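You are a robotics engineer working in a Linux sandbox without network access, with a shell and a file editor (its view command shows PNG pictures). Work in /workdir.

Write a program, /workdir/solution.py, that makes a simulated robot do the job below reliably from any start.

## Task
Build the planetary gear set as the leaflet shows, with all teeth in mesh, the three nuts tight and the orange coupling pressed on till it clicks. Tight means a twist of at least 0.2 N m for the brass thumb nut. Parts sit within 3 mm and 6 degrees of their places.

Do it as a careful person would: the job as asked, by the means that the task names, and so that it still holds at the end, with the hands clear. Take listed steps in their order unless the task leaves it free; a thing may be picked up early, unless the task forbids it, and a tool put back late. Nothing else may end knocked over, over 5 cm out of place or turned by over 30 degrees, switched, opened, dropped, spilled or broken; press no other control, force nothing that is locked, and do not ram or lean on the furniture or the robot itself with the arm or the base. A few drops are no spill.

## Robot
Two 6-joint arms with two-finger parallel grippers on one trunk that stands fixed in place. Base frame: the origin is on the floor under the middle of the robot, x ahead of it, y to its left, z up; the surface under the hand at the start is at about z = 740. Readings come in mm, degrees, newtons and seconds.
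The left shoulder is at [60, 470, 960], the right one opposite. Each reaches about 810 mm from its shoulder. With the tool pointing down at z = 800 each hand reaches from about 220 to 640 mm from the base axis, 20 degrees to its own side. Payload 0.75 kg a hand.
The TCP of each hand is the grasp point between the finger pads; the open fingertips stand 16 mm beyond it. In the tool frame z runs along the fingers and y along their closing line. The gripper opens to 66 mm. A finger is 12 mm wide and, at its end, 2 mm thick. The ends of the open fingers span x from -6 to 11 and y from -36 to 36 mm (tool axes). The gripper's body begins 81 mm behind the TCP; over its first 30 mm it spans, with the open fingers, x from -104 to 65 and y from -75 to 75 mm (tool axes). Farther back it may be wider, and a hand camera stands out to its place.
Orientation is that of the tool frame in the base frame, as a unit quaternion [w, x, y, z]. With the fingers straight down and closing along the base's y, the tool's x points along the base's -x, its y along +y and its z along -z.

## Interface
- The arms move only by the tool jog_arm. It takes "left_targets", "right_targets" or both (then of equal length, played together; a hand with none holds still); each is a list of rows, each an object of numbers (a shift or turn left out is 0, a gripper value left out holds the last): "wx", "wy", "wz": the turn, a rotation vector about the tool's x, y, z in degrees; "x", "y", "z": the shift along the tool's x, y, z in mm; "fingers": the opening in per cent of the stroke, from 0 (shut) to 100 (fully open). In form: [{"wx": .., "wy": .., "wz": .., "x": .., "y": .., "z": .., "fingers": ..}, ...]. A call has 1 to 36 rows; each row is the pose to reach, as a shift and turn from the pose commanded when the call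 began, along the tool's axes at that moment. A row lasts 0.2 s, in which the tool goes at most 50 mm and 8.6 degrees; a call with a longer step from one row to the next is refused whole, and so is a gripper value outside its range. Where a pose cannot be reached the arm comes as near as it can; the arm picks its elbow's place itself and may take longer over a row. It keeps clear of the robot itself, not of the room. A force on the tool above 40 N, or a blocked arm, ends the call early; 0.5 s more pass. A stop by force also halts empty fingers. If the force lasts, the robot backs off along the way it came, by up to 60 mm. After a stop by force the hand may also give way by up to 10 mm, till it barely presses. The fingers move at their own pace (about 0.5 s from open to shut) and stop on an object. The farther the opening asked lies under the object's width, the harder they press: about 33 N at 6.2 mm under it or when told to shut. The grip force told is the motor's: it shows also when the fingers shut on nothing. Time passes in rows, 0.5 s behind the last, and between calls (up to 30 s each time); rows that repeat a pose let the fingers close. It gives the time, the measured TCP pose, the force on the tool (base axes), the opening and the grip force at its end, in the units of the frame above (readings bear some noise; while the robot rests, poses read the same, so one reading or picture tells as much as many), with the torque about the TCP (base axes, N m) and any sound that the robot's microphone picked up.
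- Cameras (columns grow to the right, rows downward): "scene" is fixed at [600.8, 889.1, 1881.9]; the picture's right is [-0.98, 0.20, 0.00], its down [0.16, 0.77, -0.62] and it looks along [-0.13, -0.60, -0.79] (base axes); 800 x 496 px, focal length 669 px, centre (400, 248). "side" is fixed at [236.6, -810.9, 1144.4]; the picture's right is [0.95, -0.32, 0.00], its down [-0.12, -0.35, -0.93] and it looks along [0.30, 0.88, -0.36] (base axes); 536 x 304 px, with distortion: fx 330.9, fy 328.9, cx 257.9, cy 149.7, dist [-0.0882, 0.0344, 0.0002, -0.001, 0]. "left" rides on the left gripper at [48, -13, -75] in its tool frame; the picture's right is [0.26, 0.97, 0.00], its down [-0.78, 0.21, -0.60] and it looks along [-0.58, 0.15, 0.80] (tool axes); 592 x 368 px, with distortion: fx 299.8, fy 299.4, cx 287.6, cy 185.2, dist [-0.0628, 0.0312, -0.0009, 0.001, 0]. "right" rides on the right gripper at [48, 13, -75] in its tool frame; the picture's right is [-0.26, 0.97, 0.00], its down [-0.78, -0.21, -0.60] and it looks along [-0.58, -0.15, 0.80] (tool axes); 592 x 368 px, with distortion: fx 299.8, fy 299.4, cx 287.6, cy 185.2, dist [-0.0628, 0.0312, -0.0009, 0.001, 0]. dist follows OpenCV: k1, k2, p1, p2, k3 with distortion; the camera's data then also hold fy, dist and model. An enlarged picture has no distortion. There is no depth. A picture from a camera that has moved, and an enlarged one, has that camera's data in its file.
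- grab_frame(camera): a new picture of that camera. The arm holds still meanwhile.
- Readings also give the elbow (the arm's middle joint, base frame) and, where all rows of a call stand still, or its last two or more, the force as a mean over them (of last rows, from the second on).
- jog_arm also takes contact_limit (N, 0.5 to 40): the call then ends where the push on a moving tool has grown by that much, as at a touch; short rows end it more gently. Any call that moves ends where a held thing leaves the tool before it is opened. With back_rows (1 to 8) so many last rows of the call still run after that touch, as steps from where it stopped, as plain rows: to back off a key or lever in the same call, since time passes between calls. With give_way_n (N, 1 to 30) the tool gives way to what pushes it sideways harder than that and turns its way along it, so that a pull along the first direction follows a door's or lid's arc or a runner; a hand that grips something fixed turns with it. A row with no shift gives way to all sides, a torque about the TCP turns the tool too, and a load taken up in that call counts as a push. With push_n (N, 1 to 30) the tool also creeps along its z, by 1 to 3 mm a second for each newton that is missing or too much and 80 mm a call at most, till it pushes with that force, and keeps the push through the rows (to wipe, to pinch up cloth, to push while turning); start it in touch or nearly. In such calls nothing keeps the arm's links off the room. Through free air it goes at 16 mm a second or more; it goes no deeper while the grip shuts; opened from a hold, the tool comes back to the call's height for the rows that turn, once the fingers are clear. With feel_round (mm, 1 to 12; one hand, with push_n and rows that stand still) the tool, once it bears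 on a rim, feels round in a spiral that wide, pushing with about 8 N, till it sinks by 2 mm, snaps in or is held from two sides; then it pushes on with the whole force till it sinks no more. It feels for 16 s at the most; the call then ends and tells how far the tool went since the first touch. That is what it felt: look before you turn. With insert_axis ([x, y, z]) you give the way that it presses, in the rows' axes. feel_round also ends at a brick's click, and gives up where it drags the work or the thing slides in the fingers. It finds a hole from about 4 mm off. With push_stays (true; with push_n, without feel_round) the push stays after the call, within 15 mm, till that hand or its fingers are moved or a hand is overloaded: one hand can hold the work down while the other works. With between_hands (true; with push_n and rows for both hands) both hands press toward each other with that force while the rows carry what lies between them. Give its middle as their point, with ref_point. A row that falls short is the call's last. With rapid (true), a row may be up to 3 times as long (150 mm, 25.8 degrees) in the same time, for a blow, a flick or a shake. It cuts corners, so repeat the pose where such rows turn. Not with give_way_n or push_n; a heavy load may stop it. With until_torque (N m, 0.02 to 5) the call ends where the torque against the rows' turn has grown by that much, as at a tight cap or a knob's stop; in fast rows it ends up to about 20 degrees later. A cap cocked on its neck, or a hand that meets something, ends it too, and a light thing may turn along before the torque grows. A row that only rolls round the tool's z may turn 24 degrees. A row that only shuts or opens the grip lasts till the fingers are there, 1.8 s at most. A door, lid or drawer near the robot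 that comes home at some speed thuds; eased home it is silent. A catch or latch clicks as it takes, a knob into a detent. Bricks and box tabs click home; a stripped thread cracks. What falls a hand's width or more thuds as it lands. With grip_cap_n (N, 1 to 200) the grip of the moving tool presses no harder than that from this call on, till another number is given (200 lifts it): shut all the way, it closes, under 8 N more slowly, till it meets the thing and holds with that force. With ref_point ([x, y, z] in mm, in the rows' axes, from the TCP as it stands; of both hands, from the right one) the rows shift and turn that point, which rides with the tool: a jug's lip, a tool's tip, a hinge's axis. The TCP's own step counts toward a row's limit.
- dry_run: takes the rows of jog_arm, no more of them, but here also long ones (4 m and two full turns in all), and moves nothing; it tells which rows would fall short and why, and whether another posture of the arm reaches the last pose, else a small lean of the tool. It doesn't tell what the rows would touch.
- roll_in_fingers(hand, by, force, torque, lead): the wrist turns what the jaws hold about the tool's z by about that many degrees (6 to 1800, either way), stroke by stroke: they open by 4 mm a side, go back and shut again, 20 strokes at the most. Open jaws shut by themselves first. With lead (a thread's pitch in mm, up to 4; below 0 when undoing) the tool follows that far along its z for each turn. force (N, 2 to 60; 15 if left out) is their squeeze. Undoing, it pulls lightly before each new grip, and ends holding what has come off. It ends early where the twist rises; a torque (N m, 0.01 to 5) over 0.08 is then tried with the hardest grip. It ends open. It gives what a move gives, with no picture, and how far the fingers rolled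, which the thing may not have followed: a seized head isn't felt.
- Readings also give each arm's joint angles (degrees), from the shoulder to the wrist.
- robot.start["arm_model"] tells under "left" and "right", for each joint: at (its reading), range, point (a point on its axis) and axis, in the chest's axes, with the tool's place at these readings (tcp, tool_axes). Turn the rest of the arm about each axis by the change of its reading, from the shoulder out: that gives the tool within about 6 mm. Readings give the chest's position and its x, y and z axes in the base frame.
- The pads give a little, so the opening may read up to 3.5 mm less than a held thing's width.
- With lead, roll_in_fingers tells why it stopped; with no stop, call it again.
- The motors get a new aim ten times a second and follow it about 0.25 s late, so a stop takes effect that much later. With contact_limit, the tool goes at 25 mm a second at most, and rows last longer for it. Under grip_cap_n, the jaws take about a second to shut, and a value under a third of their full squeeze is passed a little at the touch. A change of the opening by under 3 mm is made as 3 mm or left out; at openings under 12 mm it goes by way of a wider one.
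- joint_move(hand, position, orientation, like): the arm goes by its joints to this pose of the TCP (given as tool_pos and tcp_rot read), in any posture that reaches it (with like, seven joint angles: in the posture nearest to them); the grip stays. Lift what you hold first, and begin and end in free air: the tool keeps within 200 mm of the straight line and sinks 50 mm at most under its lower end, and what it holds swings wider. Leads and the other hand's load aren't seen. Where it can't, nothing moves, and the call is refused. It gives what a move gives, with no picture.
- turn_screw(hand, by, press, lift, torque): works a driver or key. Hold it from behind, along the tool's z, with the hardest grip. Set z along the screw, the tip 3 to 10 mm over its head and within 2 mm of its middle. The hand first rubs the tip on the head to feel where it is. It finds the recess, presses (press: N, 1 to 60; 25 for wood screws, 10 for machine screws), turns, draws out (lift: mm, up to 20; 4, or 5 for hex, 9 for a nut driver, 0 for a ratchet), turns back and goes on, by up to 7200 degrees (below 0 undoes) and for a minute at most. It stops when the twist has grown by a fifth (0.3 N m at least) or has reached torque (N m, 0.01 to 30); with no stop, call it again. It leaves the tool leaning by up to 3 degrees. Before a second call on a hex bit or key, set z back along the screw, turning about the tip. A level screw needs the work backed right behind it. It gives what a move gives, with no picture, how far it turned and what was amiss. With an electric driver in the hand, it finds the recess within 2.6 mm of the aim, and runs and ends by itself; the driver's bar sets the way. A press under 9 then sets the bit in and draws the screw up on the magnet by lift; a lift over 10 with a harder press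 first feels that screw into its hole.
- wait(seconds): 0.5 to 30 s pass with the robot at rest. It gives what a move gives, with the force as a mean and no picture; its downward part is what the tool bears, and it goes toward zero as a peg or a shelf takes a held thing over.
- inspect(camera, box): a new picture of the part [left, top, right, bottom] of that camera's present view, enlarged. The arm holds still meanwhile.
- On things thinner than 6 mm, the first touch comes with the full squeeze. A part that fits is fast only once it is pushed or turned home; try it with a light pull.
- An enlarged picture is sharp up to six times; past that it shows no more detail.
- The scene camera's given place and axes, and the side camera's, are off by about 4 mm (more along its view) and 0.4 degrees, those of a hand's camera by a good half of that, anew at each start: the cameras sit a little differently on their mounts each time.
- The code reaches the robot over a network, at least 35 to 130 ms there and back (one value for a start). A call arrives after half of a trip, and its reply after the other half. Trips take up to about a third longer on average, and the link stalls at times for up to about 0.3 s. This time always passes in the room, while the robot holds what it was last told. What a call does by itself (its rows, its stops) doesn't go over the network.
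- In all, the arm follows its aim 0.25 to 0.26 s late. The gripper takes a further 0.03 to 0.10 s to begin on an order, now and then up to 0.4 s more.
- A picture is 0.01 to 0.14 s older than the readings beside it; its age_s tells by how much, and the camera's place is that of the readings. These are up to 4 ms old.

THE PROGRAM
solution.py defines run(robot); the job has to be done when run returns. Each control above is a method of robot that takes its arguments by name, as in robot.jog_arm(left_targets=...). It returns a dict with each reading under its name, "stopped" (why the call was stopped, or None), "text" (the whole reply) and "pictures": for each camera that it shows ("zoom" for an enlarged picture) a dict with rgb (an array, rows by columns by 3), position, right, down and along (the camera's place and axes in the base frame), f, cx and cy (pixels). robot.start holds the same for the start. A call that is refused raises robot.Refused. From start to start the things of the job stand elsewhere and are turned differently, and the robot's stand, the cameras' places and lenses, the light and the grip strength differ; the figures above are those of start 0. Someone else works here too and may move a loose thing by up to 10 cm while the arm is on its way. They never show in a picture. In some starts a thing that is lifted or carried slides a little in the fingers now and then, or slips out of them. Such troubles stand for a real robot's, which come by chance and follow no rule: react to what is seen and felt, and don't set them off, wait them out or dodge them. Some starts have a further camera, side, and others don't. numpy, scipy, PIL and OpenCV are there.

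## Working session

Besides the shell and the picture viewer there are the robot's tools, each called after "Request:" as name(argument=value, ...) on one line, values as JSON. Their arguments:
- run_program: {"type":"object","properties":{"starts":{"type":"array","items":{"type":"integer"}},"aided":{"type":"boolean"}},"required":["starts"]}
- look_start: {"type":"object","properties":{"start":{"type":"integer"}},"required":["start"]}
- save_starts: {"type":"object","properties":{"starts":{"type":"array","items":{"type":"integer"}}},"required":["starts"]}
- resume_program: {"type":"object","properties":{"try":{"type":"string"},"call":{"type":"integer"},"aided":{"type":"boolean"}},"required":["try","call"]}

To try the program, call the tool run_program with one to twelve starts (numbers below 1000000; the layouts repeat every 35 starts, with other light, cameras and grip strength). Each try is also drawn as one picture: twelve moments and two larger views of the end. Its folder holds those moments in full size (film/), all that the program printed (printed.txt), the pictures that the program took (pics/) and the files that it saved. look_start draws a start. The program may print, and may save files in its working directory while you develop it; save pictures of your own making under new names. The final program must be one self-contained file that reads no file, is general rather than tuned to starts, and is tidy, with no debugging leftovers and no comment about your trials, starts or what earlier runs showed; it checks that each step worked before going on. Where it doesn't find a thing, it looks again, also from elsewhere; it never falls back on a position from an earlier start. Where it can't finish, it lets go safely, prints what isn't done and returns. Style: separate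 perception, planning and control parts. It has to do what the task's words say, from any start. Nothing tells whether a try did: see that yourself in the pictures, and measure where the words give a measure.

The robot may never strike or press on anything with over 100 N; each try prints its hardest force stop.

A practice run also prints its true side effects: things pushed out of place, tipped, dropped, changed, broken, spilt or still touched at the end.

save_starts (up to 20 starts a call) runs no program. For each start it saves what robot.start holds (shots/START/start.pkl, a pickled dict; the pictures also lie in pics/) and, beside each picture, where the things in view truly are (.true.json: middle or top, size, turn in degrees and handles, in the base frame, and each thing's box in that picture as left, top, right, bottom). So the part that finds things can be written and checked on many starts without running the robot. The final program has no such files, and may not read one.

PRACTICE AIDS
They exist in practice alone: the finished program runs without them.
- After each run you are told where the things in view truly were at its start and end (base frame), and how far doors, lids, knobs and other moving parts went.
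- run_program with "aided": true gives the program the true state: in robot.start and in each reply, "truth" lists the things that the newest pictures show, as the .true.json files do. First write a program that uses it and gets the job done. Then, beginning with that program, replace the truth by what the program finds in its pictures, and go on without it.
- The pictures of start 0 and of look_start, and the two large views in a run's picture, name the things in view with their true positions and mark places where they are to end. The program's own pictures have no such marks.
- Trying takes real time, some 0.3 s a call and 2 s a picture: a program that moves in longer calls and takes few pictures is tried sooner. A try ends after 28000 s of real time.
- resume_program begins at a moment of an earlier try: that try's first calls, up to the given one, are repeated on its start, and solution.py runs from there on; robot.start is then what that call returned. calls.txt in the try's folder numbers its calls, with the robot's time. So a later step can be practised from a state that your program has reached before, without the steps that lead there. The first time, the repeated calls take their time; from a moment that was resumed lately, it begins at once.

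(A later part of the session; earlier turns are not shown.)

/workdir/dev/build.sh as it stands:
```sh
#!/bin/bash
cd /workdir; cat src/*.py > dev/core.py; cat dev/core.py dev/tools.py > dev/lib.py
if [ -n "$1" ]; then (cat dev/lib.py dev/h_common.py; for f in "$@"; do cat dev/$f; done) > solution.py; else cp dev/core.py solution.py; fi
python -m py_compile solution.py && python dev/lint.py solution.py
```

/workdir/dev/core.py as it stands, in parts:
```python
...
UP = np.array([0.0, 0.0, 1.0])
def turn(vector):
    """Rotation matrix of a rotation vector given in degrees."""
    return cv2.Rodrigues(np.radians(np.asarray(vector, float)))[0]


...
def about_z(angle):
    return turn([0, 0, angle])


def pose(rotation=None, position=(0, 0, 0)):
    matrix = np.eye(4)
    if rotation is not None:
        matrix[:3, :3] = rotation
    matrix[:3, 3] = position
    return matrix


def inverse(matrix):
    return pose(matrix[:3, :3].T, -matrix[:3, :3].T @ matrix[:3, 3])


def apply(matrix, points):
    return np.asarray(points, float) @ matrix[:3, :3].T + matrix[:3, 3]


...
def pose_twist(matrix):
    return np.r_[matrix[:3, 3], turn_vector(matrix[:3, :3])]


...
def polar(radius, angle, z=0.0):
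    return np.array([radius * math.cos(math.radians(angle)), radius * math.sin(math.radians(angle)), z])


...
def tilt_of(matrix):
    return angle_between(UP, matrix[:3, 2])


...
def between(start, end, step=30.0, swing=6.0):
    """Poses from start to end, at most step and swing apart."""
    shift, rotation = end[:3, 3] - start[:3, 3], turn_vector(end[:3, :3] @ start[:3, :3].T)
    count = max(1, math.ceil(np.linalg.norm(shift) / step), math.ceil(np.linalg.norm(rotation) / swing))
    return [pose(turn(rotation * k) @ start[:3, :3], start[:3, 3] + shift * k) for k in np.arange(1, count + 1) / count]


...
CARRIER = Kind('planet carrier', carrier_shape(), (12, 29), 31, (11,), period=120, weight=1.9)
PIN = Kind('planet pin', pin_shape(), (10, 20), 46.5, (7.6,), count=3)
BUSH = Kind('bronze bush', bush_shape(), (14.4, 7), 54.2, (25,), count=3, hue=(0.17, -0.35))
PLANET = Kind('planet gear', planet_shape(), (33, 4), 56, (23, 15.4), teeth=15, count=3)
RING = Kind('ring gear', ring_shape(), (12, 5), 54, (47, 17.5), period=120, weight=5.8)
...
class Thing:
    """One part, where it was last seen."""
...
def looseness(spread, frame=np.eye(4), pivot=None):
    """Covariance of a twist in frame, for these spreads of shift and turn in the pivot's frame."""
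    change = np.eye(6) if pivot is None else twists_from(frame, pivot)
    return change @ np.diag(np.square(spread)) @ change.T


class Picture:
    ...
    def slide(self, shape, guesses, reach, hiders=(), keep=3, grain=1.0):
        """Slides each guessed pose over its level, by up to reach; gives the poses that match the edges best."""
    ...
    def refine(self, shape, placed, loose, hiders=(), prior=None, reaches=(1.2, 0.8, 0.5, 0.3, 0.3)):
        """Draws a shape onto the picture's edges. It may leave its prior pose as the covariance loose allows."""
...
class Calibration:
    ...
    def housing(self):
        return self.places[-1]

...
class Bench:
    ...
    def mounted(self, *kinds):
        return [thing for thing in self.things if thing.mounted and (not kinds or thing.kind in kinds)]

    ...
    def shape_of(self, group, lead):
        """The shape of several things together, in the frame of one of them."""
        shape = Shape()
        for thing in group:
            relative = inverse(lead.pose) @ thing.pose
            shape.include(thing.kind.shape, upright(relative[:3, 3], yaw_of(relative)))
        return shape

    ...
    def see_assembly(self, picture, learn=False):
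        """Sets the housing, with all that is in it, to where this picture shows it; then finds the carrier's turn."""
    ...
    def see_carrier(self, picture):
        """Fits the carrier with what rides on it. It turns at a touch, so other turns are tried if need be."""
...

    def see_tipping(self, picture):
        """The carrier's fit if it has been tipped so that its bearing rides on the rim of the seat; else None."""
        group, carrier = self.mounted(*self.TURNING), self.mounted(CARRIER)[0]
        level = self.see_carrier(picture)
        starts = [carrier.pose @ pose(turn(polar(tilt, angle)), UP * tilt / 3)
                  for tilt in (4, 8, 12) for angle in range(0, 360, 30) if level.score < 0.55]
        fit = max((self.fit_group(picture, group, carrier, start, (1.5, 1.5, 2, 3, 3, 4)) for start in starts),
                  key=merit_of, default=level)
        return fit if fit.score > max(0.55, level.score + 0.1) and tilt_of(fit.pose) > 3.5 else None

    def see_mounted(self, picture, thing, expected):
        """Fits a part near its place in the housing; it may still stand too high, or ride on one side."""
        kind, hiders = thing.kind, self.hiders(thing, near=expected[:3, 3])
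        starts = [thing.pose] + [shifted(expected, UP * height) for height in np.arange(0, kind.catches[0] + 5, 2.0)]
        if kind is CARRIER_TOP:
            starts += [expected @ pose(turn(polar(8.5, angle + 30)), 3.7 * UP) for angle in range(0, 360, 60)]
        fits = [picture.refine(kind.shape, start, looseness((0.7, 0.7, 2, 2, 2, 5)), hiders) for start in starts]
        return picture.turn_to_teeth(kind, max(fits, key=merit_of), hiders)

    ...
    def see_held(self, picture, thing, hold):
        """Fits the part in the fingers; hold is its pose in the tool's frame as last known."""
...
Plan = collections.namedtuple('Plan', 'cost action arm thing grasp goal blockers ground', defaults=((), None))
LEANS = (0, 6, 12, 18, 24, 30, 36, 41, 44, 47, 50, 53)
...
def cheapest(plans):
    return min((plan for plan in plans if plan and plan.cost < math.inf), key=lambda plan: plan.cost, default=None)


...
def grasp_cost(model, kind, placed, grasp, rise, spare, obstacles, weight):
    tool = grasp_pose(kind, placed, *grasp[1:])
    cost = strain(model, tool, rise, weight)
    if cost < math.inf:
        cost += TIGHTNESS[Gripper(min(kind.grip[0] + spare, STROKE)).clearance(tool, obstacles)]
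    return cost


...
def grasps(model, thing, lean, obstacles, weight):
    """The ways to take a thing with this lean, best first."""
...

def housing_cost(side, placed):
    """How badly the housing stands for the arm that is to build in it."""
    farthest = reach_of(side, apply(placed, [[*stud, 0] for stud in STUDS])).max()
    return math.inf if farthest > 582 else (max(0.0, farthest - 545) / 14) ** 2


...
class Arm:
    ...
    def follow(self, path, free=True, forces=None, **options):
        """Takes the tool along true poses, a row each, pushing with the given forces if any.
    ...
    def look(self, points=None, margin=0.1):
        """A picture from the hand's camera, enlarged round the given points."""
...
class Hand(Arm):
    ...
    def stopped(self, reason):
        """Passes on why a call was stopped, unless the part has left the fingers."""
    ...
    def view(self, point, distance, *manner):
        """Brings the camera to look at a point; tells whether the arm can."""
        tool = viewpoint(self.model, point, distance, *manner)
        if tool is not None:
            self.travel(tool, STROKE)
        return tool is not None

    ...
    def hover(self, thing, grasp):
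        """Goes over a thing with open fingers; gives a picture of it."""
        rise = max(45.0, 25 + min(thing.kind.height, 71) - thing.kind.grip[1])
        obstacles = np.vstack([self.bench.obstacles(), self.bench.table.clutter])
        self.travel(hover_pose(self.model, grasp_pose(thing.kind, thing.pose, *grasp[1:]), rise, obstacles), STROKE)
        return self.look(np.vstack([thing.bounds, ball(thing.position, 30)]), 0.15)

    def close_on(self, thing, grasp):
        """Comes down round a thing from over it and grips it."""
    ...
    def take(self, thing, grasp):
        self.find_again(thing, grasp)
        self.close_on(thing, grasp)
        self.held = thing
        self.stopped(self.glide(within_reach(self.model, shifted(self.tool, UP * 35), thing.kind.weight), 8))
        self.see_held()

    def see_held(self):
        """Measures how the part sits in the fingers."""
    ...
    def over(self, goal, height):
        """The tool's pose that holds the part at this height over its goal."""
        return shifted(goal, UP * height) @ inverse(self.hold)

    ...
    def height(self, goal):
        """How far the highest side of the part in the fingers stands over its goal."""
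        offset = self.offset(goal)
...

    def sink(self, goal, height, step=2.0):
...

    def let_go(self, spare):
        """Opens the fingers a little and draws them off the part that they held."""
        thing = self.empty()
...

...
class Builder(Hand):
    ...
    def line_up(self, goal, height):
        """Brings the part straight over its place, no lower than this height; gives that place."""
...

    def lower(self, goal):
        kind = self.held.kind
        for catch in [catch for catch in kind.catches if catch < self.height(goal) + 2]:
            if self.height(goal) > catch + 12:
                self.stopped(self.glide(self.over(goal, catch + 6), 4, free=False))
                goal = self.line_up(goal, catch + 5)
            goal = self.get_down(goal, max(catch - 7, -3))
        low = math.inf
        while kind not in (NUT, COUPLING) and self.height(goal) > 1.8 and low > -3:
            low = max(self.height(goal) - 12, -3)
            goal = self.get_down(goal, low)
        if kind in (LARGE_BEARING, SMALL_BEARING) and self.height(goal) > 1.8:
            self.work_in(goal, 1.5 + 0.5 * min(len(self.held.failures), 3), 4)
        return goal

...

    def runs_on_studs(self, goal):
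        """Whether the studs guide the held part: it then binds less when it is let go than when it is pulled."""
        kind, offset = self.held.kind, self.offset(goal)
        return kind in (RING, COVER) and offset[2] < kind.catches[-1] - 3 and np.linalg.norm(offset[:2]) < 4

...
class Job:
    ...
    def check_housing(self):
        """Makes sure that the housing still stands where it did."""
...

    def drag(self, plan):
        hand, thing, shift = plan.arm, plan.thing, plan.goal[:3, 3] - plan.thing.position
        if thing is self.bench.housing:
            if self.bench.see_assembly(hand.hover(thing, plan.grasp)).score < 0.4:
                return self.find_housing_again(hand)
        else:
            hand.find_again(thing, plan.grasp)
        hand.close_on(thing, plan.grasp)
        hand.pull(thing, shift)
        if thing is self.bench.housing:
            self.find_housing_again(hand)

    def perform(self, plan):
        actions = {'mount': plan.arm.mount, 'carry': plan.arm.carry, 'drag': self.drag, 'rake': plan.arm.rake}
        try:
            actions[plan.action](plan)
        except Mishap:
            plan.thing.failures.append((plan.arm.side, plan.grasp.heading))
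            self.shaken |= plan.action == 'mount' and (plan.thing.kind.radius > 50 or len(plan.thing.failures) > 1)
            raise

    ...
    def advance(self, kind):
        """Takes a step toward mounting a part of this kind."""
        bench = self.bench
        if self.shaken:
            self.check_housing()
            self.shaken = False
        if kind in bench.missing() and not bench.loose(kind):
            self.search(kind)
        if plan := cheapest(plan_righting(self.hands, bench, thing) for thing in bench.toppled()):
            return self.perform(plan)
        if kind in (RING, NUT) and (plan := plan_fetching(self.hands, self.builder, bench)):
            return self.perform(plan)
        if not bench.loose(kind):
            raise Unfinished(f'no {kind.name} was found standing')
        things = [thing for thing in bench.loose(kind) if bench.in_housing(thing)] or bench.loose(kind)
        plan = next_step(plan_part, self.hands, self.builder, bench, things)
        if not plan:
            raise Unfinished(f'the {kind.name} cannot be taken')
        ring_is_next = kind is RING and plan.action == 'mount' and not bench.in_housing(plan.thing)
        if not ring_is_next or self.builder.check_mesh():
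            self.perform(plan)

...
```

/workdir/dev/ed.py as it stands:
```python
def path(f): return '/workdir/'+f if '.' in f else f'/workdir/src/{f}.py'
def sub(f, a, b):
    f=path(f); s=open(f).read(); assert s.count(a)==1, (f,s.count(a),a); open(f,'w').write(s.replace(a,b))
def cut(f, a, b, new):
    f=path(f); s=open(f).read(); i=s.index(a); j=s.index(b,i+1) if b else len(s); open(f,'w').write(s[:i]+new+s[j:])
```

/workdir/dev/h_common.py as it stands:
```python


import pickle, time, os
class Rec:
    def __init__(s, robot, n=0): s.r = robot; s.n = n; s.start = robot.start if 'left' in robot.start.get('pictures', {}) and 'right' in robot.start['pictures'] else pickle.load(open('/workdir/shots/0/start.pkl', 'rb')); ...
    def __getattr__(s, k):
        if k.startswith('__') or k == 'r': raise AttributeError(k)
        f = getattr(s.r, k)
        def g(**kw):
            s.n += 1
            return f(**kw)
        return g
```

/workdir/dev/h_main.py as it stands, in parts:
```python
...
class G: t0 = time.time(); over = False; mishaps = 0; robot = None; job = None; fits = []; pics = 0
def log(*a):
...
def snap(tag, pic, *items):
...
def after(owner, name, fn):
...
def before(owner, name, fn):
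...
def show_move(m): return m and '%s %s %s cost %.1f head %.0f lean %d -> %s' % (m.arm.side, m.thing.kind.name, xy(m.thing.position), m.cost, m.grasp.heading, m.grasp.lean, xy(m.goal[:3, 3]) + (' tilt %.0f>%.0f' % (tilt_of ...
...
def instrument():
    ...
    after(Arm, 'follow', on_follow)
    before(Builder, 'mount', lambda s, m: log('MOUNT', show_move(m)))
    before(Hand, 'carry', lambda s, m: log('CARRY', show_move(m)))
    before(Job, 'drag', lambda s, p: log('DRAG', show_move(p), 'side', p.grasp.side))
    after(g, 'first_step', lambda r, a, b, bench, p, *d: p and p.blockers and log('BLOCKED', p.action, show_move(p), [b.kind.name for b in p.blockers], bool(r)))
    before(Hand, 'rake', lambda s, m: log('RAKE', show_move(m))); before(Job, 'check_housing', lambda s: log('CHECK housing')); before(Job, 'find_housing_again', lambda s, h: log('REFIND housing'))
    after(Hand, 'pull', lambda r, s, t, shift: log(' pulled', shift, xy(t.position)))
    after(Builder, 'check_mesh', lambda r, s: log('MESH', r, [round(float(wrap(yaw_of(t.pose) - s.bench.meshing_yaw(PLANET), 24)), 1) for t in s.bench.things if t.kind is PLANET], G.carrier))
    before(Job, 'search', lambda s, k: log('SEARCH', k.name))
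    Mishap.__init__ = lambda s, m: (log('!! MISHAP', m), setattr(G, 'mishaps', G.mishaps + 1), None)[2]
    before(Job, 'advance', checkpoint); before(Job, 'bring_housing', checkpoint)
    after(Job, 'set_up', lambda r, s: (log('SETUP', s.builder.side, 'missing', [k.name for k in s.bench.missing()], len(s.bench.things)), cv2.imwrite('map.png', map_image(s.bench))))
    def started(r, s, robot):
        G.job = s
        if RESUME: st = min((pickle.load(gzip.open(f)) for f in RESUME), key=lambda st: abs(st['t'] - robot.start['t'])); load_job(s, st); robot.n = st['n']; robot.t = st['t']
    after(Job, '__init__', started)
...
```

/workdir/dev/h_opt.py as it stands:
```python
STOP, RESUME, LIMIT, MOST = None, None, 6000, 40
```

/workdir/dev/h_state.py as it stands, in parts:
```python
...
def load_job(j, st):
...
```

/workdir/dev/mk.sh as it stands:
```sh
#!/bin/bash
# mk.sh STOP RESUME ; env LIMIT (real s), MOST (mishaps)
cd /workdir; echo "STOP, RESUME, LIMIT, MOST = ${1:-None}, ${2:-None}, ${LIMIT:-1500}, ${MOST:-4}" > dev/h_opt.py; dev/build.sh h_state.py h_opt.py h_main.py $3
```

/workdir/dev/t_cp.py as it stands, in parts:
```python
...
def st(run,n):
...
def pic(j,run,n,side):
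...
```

```bash
cd /workdir/dev; cat > e.py <<'E'
from ed import *
cut('h_bench', '    def see_tipping(self, picture):', '    def see_mounted(self, picture, thing, expected):', '''    def see_tipping(self, picture):
        """The carrier's fit if it has been tipped so that its bearing rides on the rim of the seat; else None."""
        def settle(start):
            loose = looseness((4, 4, 4, 5, 5, 5))
            return picture.refine(shape, start, loose, hiders, reaches=(3, 2.5, 1.8, 1.2, 0.8, 0.5, 0.3, 0.3))

        group, carrier, level = self.mounted(*self.TURNING), self.mounted(CARRIER)[0], self.see_carrier(picture)
        if level.score > 0.55:
            return None
        shape, hiders = self.shape_of(group, carrier), self.hiders(*group, near=carrier.position)
        guesses = [carrier.pose @ pose(turn(polar(tilt, angle)) @ about_z(yaw), UP * tilt / 3)
                   for tilt in (5, 10, 15, 20) for angle in range(0, 360, 20) for yaw in (-8, -4, 0, 4, 8)]
        fit = max(map(settle, picture.slide(shape, guesses, 8, hiders, keep=8)), key=merit_of, default=level)
        return fit if fit.score > max(0.55, level.score + 0.1) and tilt_of(fit.pose) > 3.5 else None

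''')
sub('k_hand', '''    def lower(self, goal):
        kind = self.held.kind
''', '''    def thread_on(self, goal):
        """Gets a bush over the pin's top. Pressed on, it would wedge there and tip the carrier; so it is aimed anew."""
        top = BUSH.catches[0]
        for _ in range(3):
            self.sink(goal, top - 7)
            if self.height(goal) < top - 4.8:
                break
            self.sink(goal, top + 4)
            self.see_held()
            goal = self.line_up(goal, top + 3)
        return goal

    def lower(self, goal):
        kind = self.held.kind
        if kind is BUSH and self.height(goal) > kind.catches[0] - 2:
            goal = self.thread_on(goal)
''')
sub('k_hand', '''    def runs_on_studs(self, goal):''', '''    def reseat(self, move):
        """Takes the tipped carrier by its hub, and works it down again with the bearing under it."""
        carrier = self.bench.mounted(CARRIER)[0]
        carrier.pose = move.thing.pose
        try:
            self.hover(carrier, move.grasp)
            self.close_on(carrier, move.grasp)
            self.held = carrier
            self.see_held()
            self.stopped(self.follow(between(self.tool, self.over(move.goal, 8), 1.0, 1.5)))
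            self.see_held()
            self.lower(move.goal)
        finally:
            if self.held:
                self.let_go(6)
            carrier.pose = move.goal

    def runs_on_studs(self, goal):''')
sub('i_plan', '''def housing_cost(side, placed):''', '''def plan_reseating(arm, bench, tipped):
    """The best way to take hold of the carrier at this pose; None if the planets cover its hub."""
    carrier = bench.mounted(CARRIER)[0]
    riders = [apply(tipped @ inverse(carrier.pose), thing.crown) for thing in bench.mounted(PIN, BUSH, PLANET)]
    obstacles, thing = np.vstack([bench.housing.crown, *riders]), Thing(CARRIER, tipped)
    return cheapest(Plan(take.cost + grasp_cost(arm.model, CARRIER, carrier.pose, take, 10, 6, obstacles, 0.0),
                         'reseat', arm, thing, take, carrier.pose)
                    for lean in LEANS[:4] for take in grasps(arm.model, thing, lean, obstacles, CARRIER.weight))


def housing_cost(side, placed):''')
sub('l_job', '''    def drag(self, plan):''', '''    def check_carrier(self):
        """Makes sure that the carrier stands level, and sets it so if it does not."""
        bench = self.bench
        for _ in range(3):
            self.builder.view(bench.housing.position + UP * 50, 220)
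            picture = self.builder.look(bench.housing.bounds)
            bench.see_assembly(picture)
            fit = bench.see_tipping(picture)
            if not (plan := fit and plan_reseating(self.builder, bench, fit.pose)):
                return
            self.perform(plan)

    def drag(self, plan):''')
sub('l_job', '''        actions = {'mount': plan.arm.mount, 'carry': plan.arm.carry, 'drag': self.drag, 'rake': plan.arm.rake}
        try:
            actions[plan.action](plan)
''', '''        try:
            getattr(self if plan.action == 'drag' else plan.arm, plan.action)(plan)
''')
sub('l_job', '''            self.shaken |= plan.action == 'mount' and (plan.thing.kind.radius > 50 or len(plan.thing.failures) > 1)
''', '''            self.shaken |= plan.action == 'mount'
''')
sub('l_job', '''            self.check_housing()
            self.shaken = False
''', '''            self.check_housing()
            if bench.mounted(CARRIER) and not bench.mounted(RING):
                self.check_carrier()
            self.shaken = False
''')
sub('dev/h_main.py', '''    before(Job, 'search',''', '''    after(Bench, 'see_tipping', lambda r, s, p: (log('TIPPING', G.carrier, r and ('%.2f n%d' % (r.score, r.count), pose_twist(inverse(s.mounted(CARRIER)[0].pose) @ r.pose))), snap('tip', p, *([(s.shape_of(s.mounted(*s.TURNING), s.mounted(CARRIER)[0]), r.pose, ())] if r else []))))
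    before(Builder, 'reseat', lambda s, m: log('RESEAT', show_move(m)))
    before(Job, 'search',''')
sub('dev/h_main.py', "load_job(s, st); robot.n", "load_job(s, st); s.shaken = True; robot.n")
E
python e.py; cd ..; dev/build.sh; cd dev; cat > t_tip.py <<'E'
from t_cp import *
import time
for c in (268,285,288,291):
    run='053_start125'; j=st(run,258); p=pic(j,run,c,'left'); b=j.bench
    t0=time.time(); b.see_assembly(p); lv=b.see_carrier(p); f=b.see_tipping(p)
    print(run,c,'level %.2f'%lv.score, f and ('%.2f n%d'%(f.score,f.count), pose_twist(inverse(b.mounted(CARRIER)[0].pose)@f.pose).round(1)), '%.1fs'%(time.time()-t0))
    if f: print(plan_reseating(j.builder,b,f.pose)[:2], plan_reseating(j.builder,b,f.pose).grasp)
E
OMP_NUM_THREADS=1 python t_tip.py; grep -rn "RESUME" /workdir/dev/*.sh | head
```

```text
053_start125 268 level 0.30 None 1.8s
053_start125 285 level 0.40 None 2.2s
053_start125 288 level 0.37 ('0.58 n365', array([ 3.2,  6.5,  2.2, 15.2, -9.4, -2.7])) 2.2s
(np.float64(3.3268056284044816), 'reseat') Grasp(cost=np.float64(2.277775144222788), heading=np.float64(-111.30106730154668), lean=0, side=0)
053_start125 291 level 0.36 ('0.63 n357', array([  5.5,   7.6,   3. ,  18.3, -11.5,   2.1])) 2.1s
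(np.float64(3.5181279587393526), 'reseat') Grasp(cost=np.float64(2.4817512607272203), heading=np.float64(-111.14918408007648), lean=0, side=0)
/workdir/dev/mk.sh:2:# mk.sh STOP RESUME ; env LIMIT (real s), MOST (mishaps)
/workdir/dev/mk.sh:3:cd /workdir; echo "STOP, RESUME, LIMIT, MOST = ${1:-None}, ${2:-None}, ${LIMIT:-1500}, ${MOST:-4}" > dev/h_opt.py; dev/build.sh h_state.py h_opt.py h_main.py $3
```

```bash
cd /workdir; LIMIT=1500 MOST=6 dev/mk.sh "'planet gear'" "['/workdir/runs/053_start125/ck/0258.pkl']"; sed -n '256,260p' runs/053_start125/calls.txt
```

```text
256 398.5 s jog_arm
257 399.3 s jog_arm
258 401.3 s jog_arm
259 406.1 s jog_arm
260 406.3 s inspect
```

Request:
resume_program(try="053_start125", call=258)

```text
start 125: the program ran to its end; ended at 530 s after 90 calls; force stops 1, the hardest at 40 N; side effects: none; picture: runs/054_start125/film.png
truly, at the start (base frame, mm): gear housing middle [492.0, 167.0, 790.0], turned -87.0 degrees; large bearing middle [467.0, 314.0, 746.0], turned -84.0 degrees; planet carrier middle [670.0, 489.0, 762.0], turned -42.0 degrees; planet pin middle [283.0, 199.0, 756.0], turned 170.0 degrees; bronze bush middle [311.0, 391.0, 749.0], turned 162.0 degrees; planet gear middle [485.0, 569.0, 748.0], turned -170.0 degrees; planet pin middle [570.0, 282.0, 756.0], turned 132.0 degrees; bronze bush middle [548.0, 580.0, 749.0], turned 126.0 degrees; planet gear middle [293.0, 538.0, 748.0], turned -150.0 degrees; planet pin middle [635.0, 222.0, 756.0], turned -3.0 degrees; bronze bush middle [667.0, 400.0, 749.0], turned -121.0 degrees; planet gear middle [357.0, 255.0, 748.0], turned 32.0 degrees; ring gear middle [532.0, -20.0, 749.0], turned -81.0 degrees; sun gear shaft middle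 [362.0, 416.0, 775.0], turned -106.0 degrees; carrier top middle [521.0, -176.0, 745.0], turned 46.0 degrees; housing cover middle [341.0, -44.0, 756.0], turned -55.0 degrees
truly, at the end (base frame, mm): gear housing middle [451.0, 188.0, 790.0], turned -88.0 degrees; large bearing middle [451.0, 184.0, 776.0], turned -49.0 degrees; planet carrier middle [458.0, 181.0, 793.0], turned -28.0 degrees; planet pin middle [450.0, 214.0, 802.0], turned 165.0 degrees; bronze bush middle [451.0, 214.0, 803.0], turned 131.0 degrees; planet gear middle [485.0, 569.0, 748.0], turned -170.0 degrees; planet pin middle [478.0, 170.0, 802.0], turned 118.0 degrees; bronze bush middle [478.0, 170.0, 803.0], turned 125.0 degrees; planet gear middle [293.0, 538.0, 748.0], turned -150.0 degrees; planet pin middle [426.0, 168.0, 802.0], turned -39.0 degrees; bronze bush middle [426.0, 168.0, 803.0], turned -169.0 degrees; planet gear middle [286.0, 260.0, 748.0], turned 17.0 degrees; ring gear middle [532.0, -20.0, 749.0], turned -81.0 degrees; sun gear shaft middle [362.0, 416.0, 775.0], turned -106.0 degrees; carrier top middle [521.0, -176.0, 745.0], turned 46.0 degrees; housing cover middle [341.0, -44.0, 756.0], turned -55.0 degrees
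Stopping: stop asked.
Not mounted: planet gear, ring gear, sun gear shaft, carrier top, housing cover, small bearing, thumb nut, orange coupling.
```

```bash
cd /workdir; W=150 dev/lg 054_start125 0 400 | head -60
```

```text
 258 401.3 CHECK housing
 262 407.5 TIPPING carrier 0.46 -178.6 ('0.59 n393', array([4.4, 8. , 3.5, 15.9, -9.3, 1.]))
 262 407.5 RESEAT left planet carrier (446 187) cost 3.3 head -111 lean 0 -> (454 183)
 267 419.1 gripped w 11.0 F 32.3 err [-0. -0.3 -0.5]
 268 419.1 held 0.64 n99 [-0.2 -0.6 3.2 -0.9 0.8 1.4]
 270 422.4 held 0.67 n104 [0.1 0.2 0. 0.3 -0.1 -0.1]
 271 424.1 sink -3.0 [-0.2 -0.3 0.2 0. -0.1 0.1] F [-1.7 0. 9.6]
 272 424.1 held 0.71 n99 [0.1 0. -0.1 -0. -0.2 -0.1]
 277 433.6 TIPPING carrier 0.70 -179.5 None
 277 433.6 MOUNT left bronze bush (470 329) cost 0.4 head -49 lean 0 -> (479 169)
 279 438.2 loose 0.83 [2.5 0.5 0.4 0. 0. -0.]
 283 443.3 gripped w 13.0 F 32.0 err [1.1 0.6 0.1]
 285 445.1 held 0.80 n65 [0.5 -0.1 -0.5 -0. -0.9 -0.]
 287 449.5 held 0.88 n66 [-0.5 0.2 0.2 0.3 1.2 -0.]
 288 449.5 align [-2.3 -0.2 32.1 -0. 1.3 -0.2] asm 0.71 n143 [0.1 0.1 0.2] carrier 0.72 -178.9
 290 450.8 align [1.3 0.3 32.3 -0.2 -0.1 -0.] asm 0.72 n138 [0.2 0.1 -0.] carrier 0.75 -179.3
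 292 452.0 align [0.7 -0.1 29.8 -0.2 0.1 0.1] asm 0.72 n141 [-0. 0. 0.] carrier 0.70 -179.1
 293 454.0 sink 18.0 [0.1 -0.7 18.4 -0. 0.1 -0.1] F [2.1 -1.1 2.4]
 294 456.0 sink 6.4 [0.2 -0.5 6.4 0. 0.2 -0.1] F [0.7 -1.3 4.]
 295 457.7 sink -3.0 [1.3 -1. -0.2 -0. 0. -0.1] F [1.3 -0.8 7.9]
 300 463.0 asm 0.77 n159 [-0.1 0.3 -0.2] carrier 0.64 -179.8
 301 463.0 seated 0.83 n90 [0.5 -0.4 0.4 -0.1 -0. 0.]
 301 463.0 MOUNT left bronze bush (319 393) cost 0.6 head -17 lean 0 -> (452 213)
 303 469.4 loose 0.83 [-3.4 -2.2 0.1 0. 0.1 0.]
 306 473.5 gripped w 13.2 F 32.2 err [-0.2 -0.5 0.9]
 308 475.4 held 0.80 n69 [-0.8 -0.2 1. -0.4 1.8 0.]
 310 480.6 held 0.89 n66 [0.7 0.2 -0. 0.5 -2.1 -0.]
 311 480.6 align [0.5 1.9 29.5 0.6 -1.9 0.3] asm 0.76 n187 [0.3 0.1 0.1] carrier 0.65 -179.8
 313 482.2 align [-0.3 0.5 27.3 -0. 0.2 0.3] asm 0.75 n185 [0.8 -0.1 -0.4] carrier 0.62 -179.4
 314 484.0 sink 18.0 [0.6 0.3 17.6 0.2 0. -0.1] F [1.4 -0.9 2.9]
 315 486.1 sink 5.6 [0.2 -0.1 6.4 0.2 0. -0.1] F [1.3 -0.2 4.1]
 316 487.7 sink -3.0 [0.3 0.3 1. 0.2 -0.1 -0.1] F [0.9 -0.1 8.6]
 321 493.0 asm 0.76 n291 [-0.1 -0.1 0.] carrier 0.66 179.3
 322 493.0 seated 0.81 n87 [0.6 0.1 0.4 0. -0.1 -0.]
 322 493.0 MOUNT left bronze bush (675 402) cost 1.9 head -6 lean 12 -> (428 168)
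 324 498.6 loose 0.75 [-3.4 -5.4 0.2 0. 0. -0.]
 327 502.7 gripped w 13.0 F 31.9 err [-1.7 -0.7 -2.8]
 329 504.6 held 0.67 n69 [-1.4 -0.3 4.5 -0.2 2. 0.1]
 331 510.5 held 0.87 n64 [2. 0.2 -1.5 0.1 -1.8 -0.]
 332 510.5 align [-1.4 1.4 30.2 0.2 -1.8 -0.] asm 0.76 n162 [0.1 0.1 -0.] carrier 0.74 179.6
 334 512.0 align [-1.1 0.8 27.9 -0.2 0.1 0.1] asm 0.77 n162 [0.4 0.3 -0.2] carrier 0.73 179.7
 336 513.3 align [1.2 2.2 26.6 0.1 -0.2 0.] asm 0.75 n160 [0.3 0. 0.2] carrier 0.72 179.6
 338 514.5 align [0.2 1. 26. -0.2 0. 0.] asm 0.76 n160 [0.2 0. 0.] carrier 0.74 179.7
 339 516.3 sink 18.0 [-0.4 0.9 18.4 0. -0.1 0.] F [0.9 -1.2 3.4]
 340 518.4 sink 6.4 [-0.7 -0.2 5.8 0.1 0.1 -0.1] F [-0.3 0.7 2.9]
 341 520.0 sink -3.0 [0.8 -0.2 0.1 0.1 -0.3 -0.] F [-1.4 0.1 9.3]
 346 525.7 asm 0.78 n241 [0. 0.2 0.1] carrier 0.73 179.9
 347 525.7 seated 0.82 n84 [0.5 0.1 0.6 0.1 0. 0.]
 348 530.3 END real 142 cpu 5
```

```bash
cd /workdir; for r in 113 115 118 120 117; do echo "=== $r"; grep -n MISHAP runs/053_start$r/log.txt | cut -c1-100; done; n=$(grep MISHAP runs/053_start113/log.txt | head -1 | awk '{print $1}'); W=130 dev/lg 053_start113 $((n-32)) $((n+62)) 'held|loose|gripped'
```

```text
=== 113
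215: 391  534.3 !! MISHAP the planet gear slipped out of the fingers
355: 632  899.8 !! MISHAP the carrier top caught on its way in
419: 737 1055.0 !! MISHAP the small bearing is not where it was
=== 115
245: 430  609.9 !! MISHAP the planet gear does not sit in its place
296: 515  753.8 !! MISHAP the ring gear slipped out of the fingers
357: 593  861.4 !! MISHAP the ring gear caught on its way in
364: 605  877.5 !! MISHAP the ring gear does not sit in its place
=== 118
319: 569  808.6 !! MISHAP the carrier top is not where it was
380: 657  935.4 !! MISHAP the housing cover caught on its way in
=== 120
307: 530  845.7 !! MISHAP the ring gear caught on its way in
385: 664 1057.6 !! MISHAP the housing cover slipped out of the fingers
=== 117
395: 738 1111.7 !! MISHAP the fingers missed the thumb nut
 363 495.6 asm 0.66 n295 [-0.1 -0.5 0.2] carrier 0.59 -178.4
 364 495.6 seated 0.74 n86 [0.3 -0.5 -0.4 0.2 0.1 0.]
 364 495.6 MOUNT left bronze bush (276 98) cost 0.5 head -45 lean 0 -> (386 122)
 374 510.2 align [0.7 -1.3 32. 0. -0.9 0.3] asm 0.61 n220 [-0.1 -0.2 0.1] carrier 0.57 -178.2
 376 511.4 align [0.1 -0.2 29.1 0.3 0.1 0.5] asm 0.63 n212 [0.2 -0.2 0.2] carrier 0.59 -178.2
 377 513.3 sink 18.0 [0.4 -0.1 18.1 0. 0.2 0.1] F [1.2 -1.3 3.3]
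 378 515.3 sink 6.1 [0.2 -0.3 5.9 0.1 0.2 0.1] F [1.3 -0.9 3.]
 379 517.0 sink -3.0 [0.2 -0.9 -1.2 0. 0.2 0.] F [0.7 -0.1 7.7]
 384 522.1 asm 0.64 n300 [0.3 -0.1 -0.3] carrier 0.60 -177.1
 385 522.1 seated 0.83 n87 [0.2 -0.1 0.9 0.1 -0.1 0.]
 385 522.1 MOUNT left planet gear (524 474) cost 0.3 head 1 lean 0 -> (437 127)
 391 534.3 !! MISHAP the planet gear slipped out of the fingers
 391 534.3 SEARCH planet gear
 395 538.5 identify (520 464) a858 r25 planet gear [-0.07, 0.17] | planet gear 0.76 n88 bronze bush 0.31 n102 planet pin 0.30 n82 
 396 538.5 identify (724 526) a203 r22 None | planet pin 0.17 n78 planet gear 0.14 n83 bronze bush 0.13 n98 0.3s
 396 538.5 scanned left (474 478) missing 0
 396 538.5 MOUNT left planet gear (522 463) cost 0.3 head -1 lean 0 -> (437 127)
 406 554.5 align [0.1 0.3 28.8 -0. 0.4 1.1] asm 0.62 n125 [0. -0.2 -0.1] carrier 0.52 -176.1
 408 555.9 align [0.9 -1.3 27.9 -0.1 -0.1 -0.1] asm 0.61 n123 [0. -0. 0.] carrier 0.54 -176.2
 410 557.1 align [0.9 -0.9 28. -0.1 -0.1 -0.7] asm 0.61 n123 [0.1 -0. -0.1] carrier 0.52 -176.5
 412 558.4 align [0.7 -0.5 27.9 -0.1 -0.1 0.7] asm 0.61 n124 [0.1 -0.2 -0.2] carrier 0.55 -176.2
 413 560.3 sink 16.0 [-0.4 0.9 15.7 0.1 0. 0.2] F [0.8 -1.4 2.5]
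 414 561.8 sink 8.4 [-1.6 -0.6 7. 0. 0.3 0.2] F [-0.8 0.4 1.7]
 415 563.6 sink -3.0 [-0.8 -0.7 0.9 -0.3 -0.1 -0.3] F [-3.5 1.8 9.5]
 420 568.9 asm 0.69 n159 [0. -0. -0.4] carrier 0.53 -176.8
 421 568.9 seated 0.64 n81 [-0.4 -0.5 0.8 -0.1 -0.1 -1.5]
 421 568.9 MOUNT left planet gear (470 380) cost 0.3 head -12 lean 0 -> (409 169)
 432 587.2 align [1.7 -1.5 29.6 0.1 0.3 1.2] asm 0.66 n190 [-0. 0.1 0.4] carrier 0.57 -176.7
 434 588.4 align [0.6 -0.5 27.6 0. -0.2 -0.7] asm 0.64 n193 [-0. -0. 0.2] carrier 0.56 -177.1
 436 589.5 align [0.6 -1.2 27.5 -0.2 -0.2 0.1] asm 0.66 n192 [0.2 -0.1 0.1] carrier 0.57 -177.1
 438 590.6 align [-0.7 0.8 25.4 0.2 0.1 0.4] asm 0.66 n193 [-0.1 -0.2 0.2] carrier 0.55 -177.1
 439 592.5 sink 16.0 [-0.2 0. 16.4 0.1 0.2 0.1] F [-0.6 0.4 1.9]
 440 593.8 sink 8.4 [0.6 -0.6 8.6 -0.2 0.1 0.1] F [1.9 -0.7 3.2]
 441 595.6 sink -3.0 [1.6 -1.2 1.2 -0.2 -0.1 0.1] F [0.7 0.2 14.]
 446 601.0 asm 0.65 n239 [-0.3 0.1 0.] carrier 0.57 -177.9
 447 601.0 seated 0.63 n81 [-0.1 -0.3 -0.1 0.1 -0. -3.2]
 447 601.0 MOUNT left planet gear (299 370) cost 1.1 head -23 lean 0 -> (386 122)
```

```bash
cd /workdir; W=130 dev/lg 053_start113 600 700 'loose|gripped|identify' | head -60; echo; W=130 dev/lg 053_start118 632 680 'loose|gripped|identify'| head -50
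```

```text
 600 862.5 align [0.4 -0.3 60.6 -0.3 0.1 0.7] asm 0.59 n215 [0.2 -0.1 0.6] carrier 0.56 -176.2
 602 863.7 align [-0.9 -1. 60.1 -0.1 0. 0.3] asm 0.60 n210 [0.2 -0.1 0.5] carrier 0.55 -176.2
 604 864.8 align [-2. -0.4 60.1 0.1 0.2 0.3] asm 0.61 n206 [0.3 0.1 0.4] carrier 0.56 -176.0
 606 865.9 align [0.5 -0.7 59.8 -0.4 0.1 0.3] asm 0.62 n216 [0.4 -0.3 0.5] carrier 0.53 -176.1
 607 868.1 sink 48.0 [0.2 0.2 47.9 -0.2 0.3 -0.] F [1.6 -1.9 3.2]
 608 868.1 held 0.67 n147 [0. 0. 0.1 -0.2 -0.5 -0.]
 610 870.8 align [-2.3 -0.3 13.4 -0.2 0.2 -0.4] asm 0.61 n246 [0.2 -0.1 0.5] carrier 0.54 -175.5
 612 872.1 align [-1.9 0.1 13.3 -0. 0.1 -0.1] asm 0.61 n245 [0.3 -0.1 0.6] carrier 0.53 -175.7
 614 873.5 align [-0.7 -1.2 13.5 -0.1 0.1 0.2] asm 0.63 n248 [0.5 0.2 0.5] carrier 0.54 -175.5
 616 874.8 align [-0.4 -1.2 13.3 -0.1 0.2 -0.1] asm 0.62 n247 [0.3 -0.1 0.5] carrier 0.54 -175.4
 618 876.1 align [-0.7 -0.7 13.5 -0.3 -0.1 0.] asm 0.61 n246 [0.4 -0. 0.4] carrier 0.54 -175.6
 619 878.5 sink 0.7 [-1.5 0.1 6.4 0. 0.5 0.1] F [-2.7 2.8 11.1]
 620 878.5 held 0.74 n103 [0.1 0.3 0.4 0.7 -0.2 -0.2]
 621 882.6 ! work 1.5 4 [-0.2 0.8 6.2 0.2 -0.1 -0.3] F [4.4 -3.2 12.8]
 622 883.7 sink 0.7 [-1.2 0.2 6.3 0.1 0.2 -0.2] F [-1.6 1. 13.9]
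 623 883.7 held 0.70 n99 [0.1 0.2 0.3 0.3 0. -0.2]
 624 887.8 ! work 3.0 6 [-1.6 0.8 6.5 0.2 -0.1 -0.2] F [4.4 -3.5 15.7]
 625 889.2 sink 0.7 [-2.6 0.5 6.5 0.1 0.2 0.] F [0.9 -1.1 16.5]
 626 889.2 held 0.68 n93 [-0.1 -0. -0.1 0.1 0.4 -0.2]
 627 893.3 ! work 1.5 9 [-0.5 1.6 5.9 0.2 -0.2 -0.1] F [-4.4 3.8 16.6]
 628 894.5 sink 0.7 [-2. 1.1 6.3 0.1 0.2 0.1] F [-3. 2.8 14.7]
 629 894.5 held 0.68 n96 [0. 0.1 0.1 0.3 0.1 -0.1]
 630 898.6 ! work 3.0 9 [-1.3 1.4 6.1 0.3 -0. -0.1] F [-0.1 0.6 18.3]
 631 899.8 sink 0.7 [-2.1 1. 6.3 0.2 0.1 0.1] F [-3.3 3.1 13.6]
 632 899.8 held 0.68 n95 [-0. -0.1 -0.2 -0.1 -0.2 0.1]
 632 899.8 !! MISHAP the carrier top caught on its way in
 635 908.8 held 0.74 n147 [0. -0.2 -0.3 -0.3 -0.3 0.5]
 636 910.3 sink 6.0 [-1.6 1.3 5.1 0.3 -0.2 0.5] F [0.1 -2.1 2.4]
 637 911.9 sink -3.0 [-1.8 0.6 0.2 -0. 0.2 -0.1] F [1.3 -2.6 10.2]
 640 915.6 MOUNT left sun gear shaft (411 139) cost 0.0 head -43 lean 0 -> (410 140)
 642 920.3 seated 0.65 n131 [0.6 -0.8 0.5 -0.1 -0.1 -4.5]
 646 924.9 held 0.72 n108 [-0.1 0.5 0.3 0.1 0. -0.4]
 647 927.7 sink 19.0 [-0.5 0.7 17.1 0.1 0.2 -0.1] F [5.4 -5. -5.]
 648 927.7 held 0.68 n107 [0.1 -0.1 -0.1 -0.1 -0. -0.1]
 649 927.7 align [0.7 -1.7 18.3 -0.1 0.1 -2.8] asm 0.65 n149 [-0.5 -0.2 0.2] carrier 0.56 -173.3
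 651 929.5 align [0.6 -0.4 15.8 -0.1 -0.3 -0.2] asm 0.66 n160 [-0.6 -0.2 0.3] carrier 0.55 -173.3
 652 931.0 sink 8.0 [0. -0.1 7.8 -0.2 -0.1 -0.2] F [2.1 -2.5 2.2]
 653 932.9 sink -3.0 [0.1 0.2 0.5 -0.3 0.1 0.2] F [-5.8 5.3 9.3]
 658 939.2 asm 0.70 n202 [-0.4 -0.1 0.1] carrier 0.53 -172.7
 659 939.2 seated 0.67 n132 [0.2 -0.3 0.6 -0. -0.2 -1.2]
 659 939.2 MOUNT left carrier top (299 -22) cost 0.3 head -64 lean 0 -> (409 140)
 666 951.2 held 0.71 n143 [0.7 0.3 0.1 0.4 0.4 0.]
 668 956.1 held 0.68 n143 [0. -0.2 -0.3 -0.1 -0.2 -0.1]
 669 956.1 align [0.1 -0.3 61.6 -0.1 -0.3 0.] asm 0.62 n212 [-0.3 -0.1 0.3] carrier 0.56 -173.0
 670 958.3 sink 48.0 [0.2 1.1 47.3 0.2 -0.2 -0.2] F [1.3 -0.7 2.8]
 671 958.3 held 0.69 n143 [0.1 0.2 0.4 0.1 -0.3 0.]
 673 961.0 align [0.4 0.7 12.4 0.1 0.2 0.8] asm 0.63 n246 [-0.7 -0.2 0.3] carrier 0.48 -173.8
 675 962.3 align [1.6 0.6 9.2 0.2 -0.2 0.1] asm 0.64 n235 [-0.7 0. 0.7] carrier 0.46 -173.8
 677 963.6 align [1.7 0.1 10.6 0.2 -0.3 0.4] asm 0.65 n242 [-0.6 -0.1 0.5] carrier 0.45 -173.9
 679 964.9 align [-0.7 -0.7 11.1 -0.1 0.2 0.] asm 0.64 n246 [-0.7 -0. 0.6] carrier 0.50 -173.9
 680 966.9 sink 0.7 [0. 0.6 -0.1 -0. 0.2 -0.2] F [1.6 -1.6 4.3]
 681 966.9 held 0.75 n84 [-0.2 0. 0.1 -0.3 0.8 -0.]
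 686 972.3 asm 0.66 n305 [-0.4 -0.2 -0.] carrier 0.49 -173.0
 687 972.3 seated 0.76 n144 [-0.3 0.1 -0.6 -0.3 -0.3 -0.3]
 687 972.3 CARRY right housing cover (362 -209) cost 5.1 head 41 lean 0 -> (290 -40)
 695 988.1 held 0.74 n136 [0.5 0.6 0.1 -0. -0.2 0.]
 697 992.0 held 0.74 n136 [-0.1 0.1 0.1 0.1 0.1 0.]
 698 993.5 sink 6.0 [0.3 -0.4 5.4 -0.2 0. 0.1] F [0.7 2.3 1.1]
 699 995.1 sink -3.0 [0.5 -0.2 -0.2 -0.2 -0.1 0.4] F [-1. -0.1 6.9]

 635 901.9 ~off l [-1.5 2.1 -5.7] [-0.11, 0.46, 0.23, 0.31, -0.01, -0.24] sag [-0.0, 0.4, -0.0, 0.2, 0.2, 0.0] True
 636 901.9 held 0.69 n139 [0.4 0.7 0.2 0. 0.3 0.1]
 638 907.5 held 0.68 n139 [0.1 -0.1 -0.1 -0.3 -0.2 -0.]
 640 909.2 held 0.69 n139 [-0. 0. -0. 0.1 0.1 0.]
 641 909.2 align [-0.5 0.3 46.4 0. 0.3 -0.2] asm 0.00 n0 [-0. -0. -0.] carrier 0.00 -56.5
 642 911.5 sink 33.0 [-0.7 0.3 32.9 0.1 0.2 -0.2] F [-0.4 0.9 0.5]
 643 911.5 held 0.71 n139 [-0. 0. 0. 0. 0. 0.]
 644 913.5 sink 22.0 [-2.2 -2.1 28.4 -0.6 0.6 0.] F [0.4 -1.7 11.6]
 645 913.5 held 0.71 n139 [0.2 0.3 0.1 0.6 -0.3 -0.]
 646 917.6 ! work 1.5 4 [-1.3 -0.2 28.7 0.2 0.6 0.6] F [6.2 -3.7 10.2]
 647 919.0 sink 22.0 [-1.4 -1.2 28.7 -0.2 0.8 0.7] F [-0.3 0.9 12.2]
 648 919.0 held 0.73 n139 [0.1 0.4 -0. 0.9 -0.3 0.]
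 649 923.1 ! work 3.0 6 [-0.9 -0.4 28.1 0.4 0.8 0.5] F [5.6 -4.1 12.3]
 650 924.5 sink 22.0 [-1.3 -1.5 28.1 -0.1 1. 0.8] F [-1.6 1.3 13.9]
 651 924.5 held 0.74 n139 [-0.1 0.5 -0.2 1.4 -0. 0.1]
 652 928.6 ! work 1.5 9 [-1.4 -0.6 28.4 0.1 1. 1.3] F [6. -4.4 14.4]
 653 930.0 sink 22.0 [-1.6 -1.7 28.4 -0.2 1. 0.8] F [-1.7 2. 11.]
 654 930.0 held 0.74 n139 [0.2 0.5 -0.1 1.1 -0.4 0.]
 655 934.1 ! work 3.0 9 [-0.7 0.1 28.6 0.4 0.6 1.1] F [4.7 -2.2 13.8]
 656 935.4 sink 22.0 [-1.6 -1.7 28.4 -0.3 1. 0.8] F [1.1 1.3 13.]
 657 935.4 held 0.73 n139 [-0. 0.4 -0.3 1.3 -0.2 0.1]
 657 935.4 !! MISHAP the housing cover caught on its way in
 660 943.7 held 0.72 n140 [0.1 -0. 0. -0.2 -0.2 -0.]
 661 945.2 sink 6.0 [-1.3 0.6 7. 0.2 0.4 0.2] F [0.8 -0.7 0.6]
 662 947.0 sink -3.0 [-1.2 1.1 -0.7 0.3 0.4 -0.1] F [-1.1 -1. 7.5]
 665 950.9 CHECK housing
 667 956.1 MOUNT left housing cover (440 378) cost 0.2 head 1 lean 0 -> (482 173)
 674 967.2 held 0.70 n151 [0.4 -0. 0.4 -0. 0.2 -0.]
 676 973.3 held 0.65 n151 [-0. 0. 0. -0. 0. -0.]
 678 975.0 held 0.64 n150 [-0. 0. -0.1 -0.2 0.2 -0.1]
 679 975.0 align [-0.8 -0.1 45.9 -0. 0. 0.1] asm 0.00 n0 [-0. -0. -0.] carrier 0.00 -56.6
```

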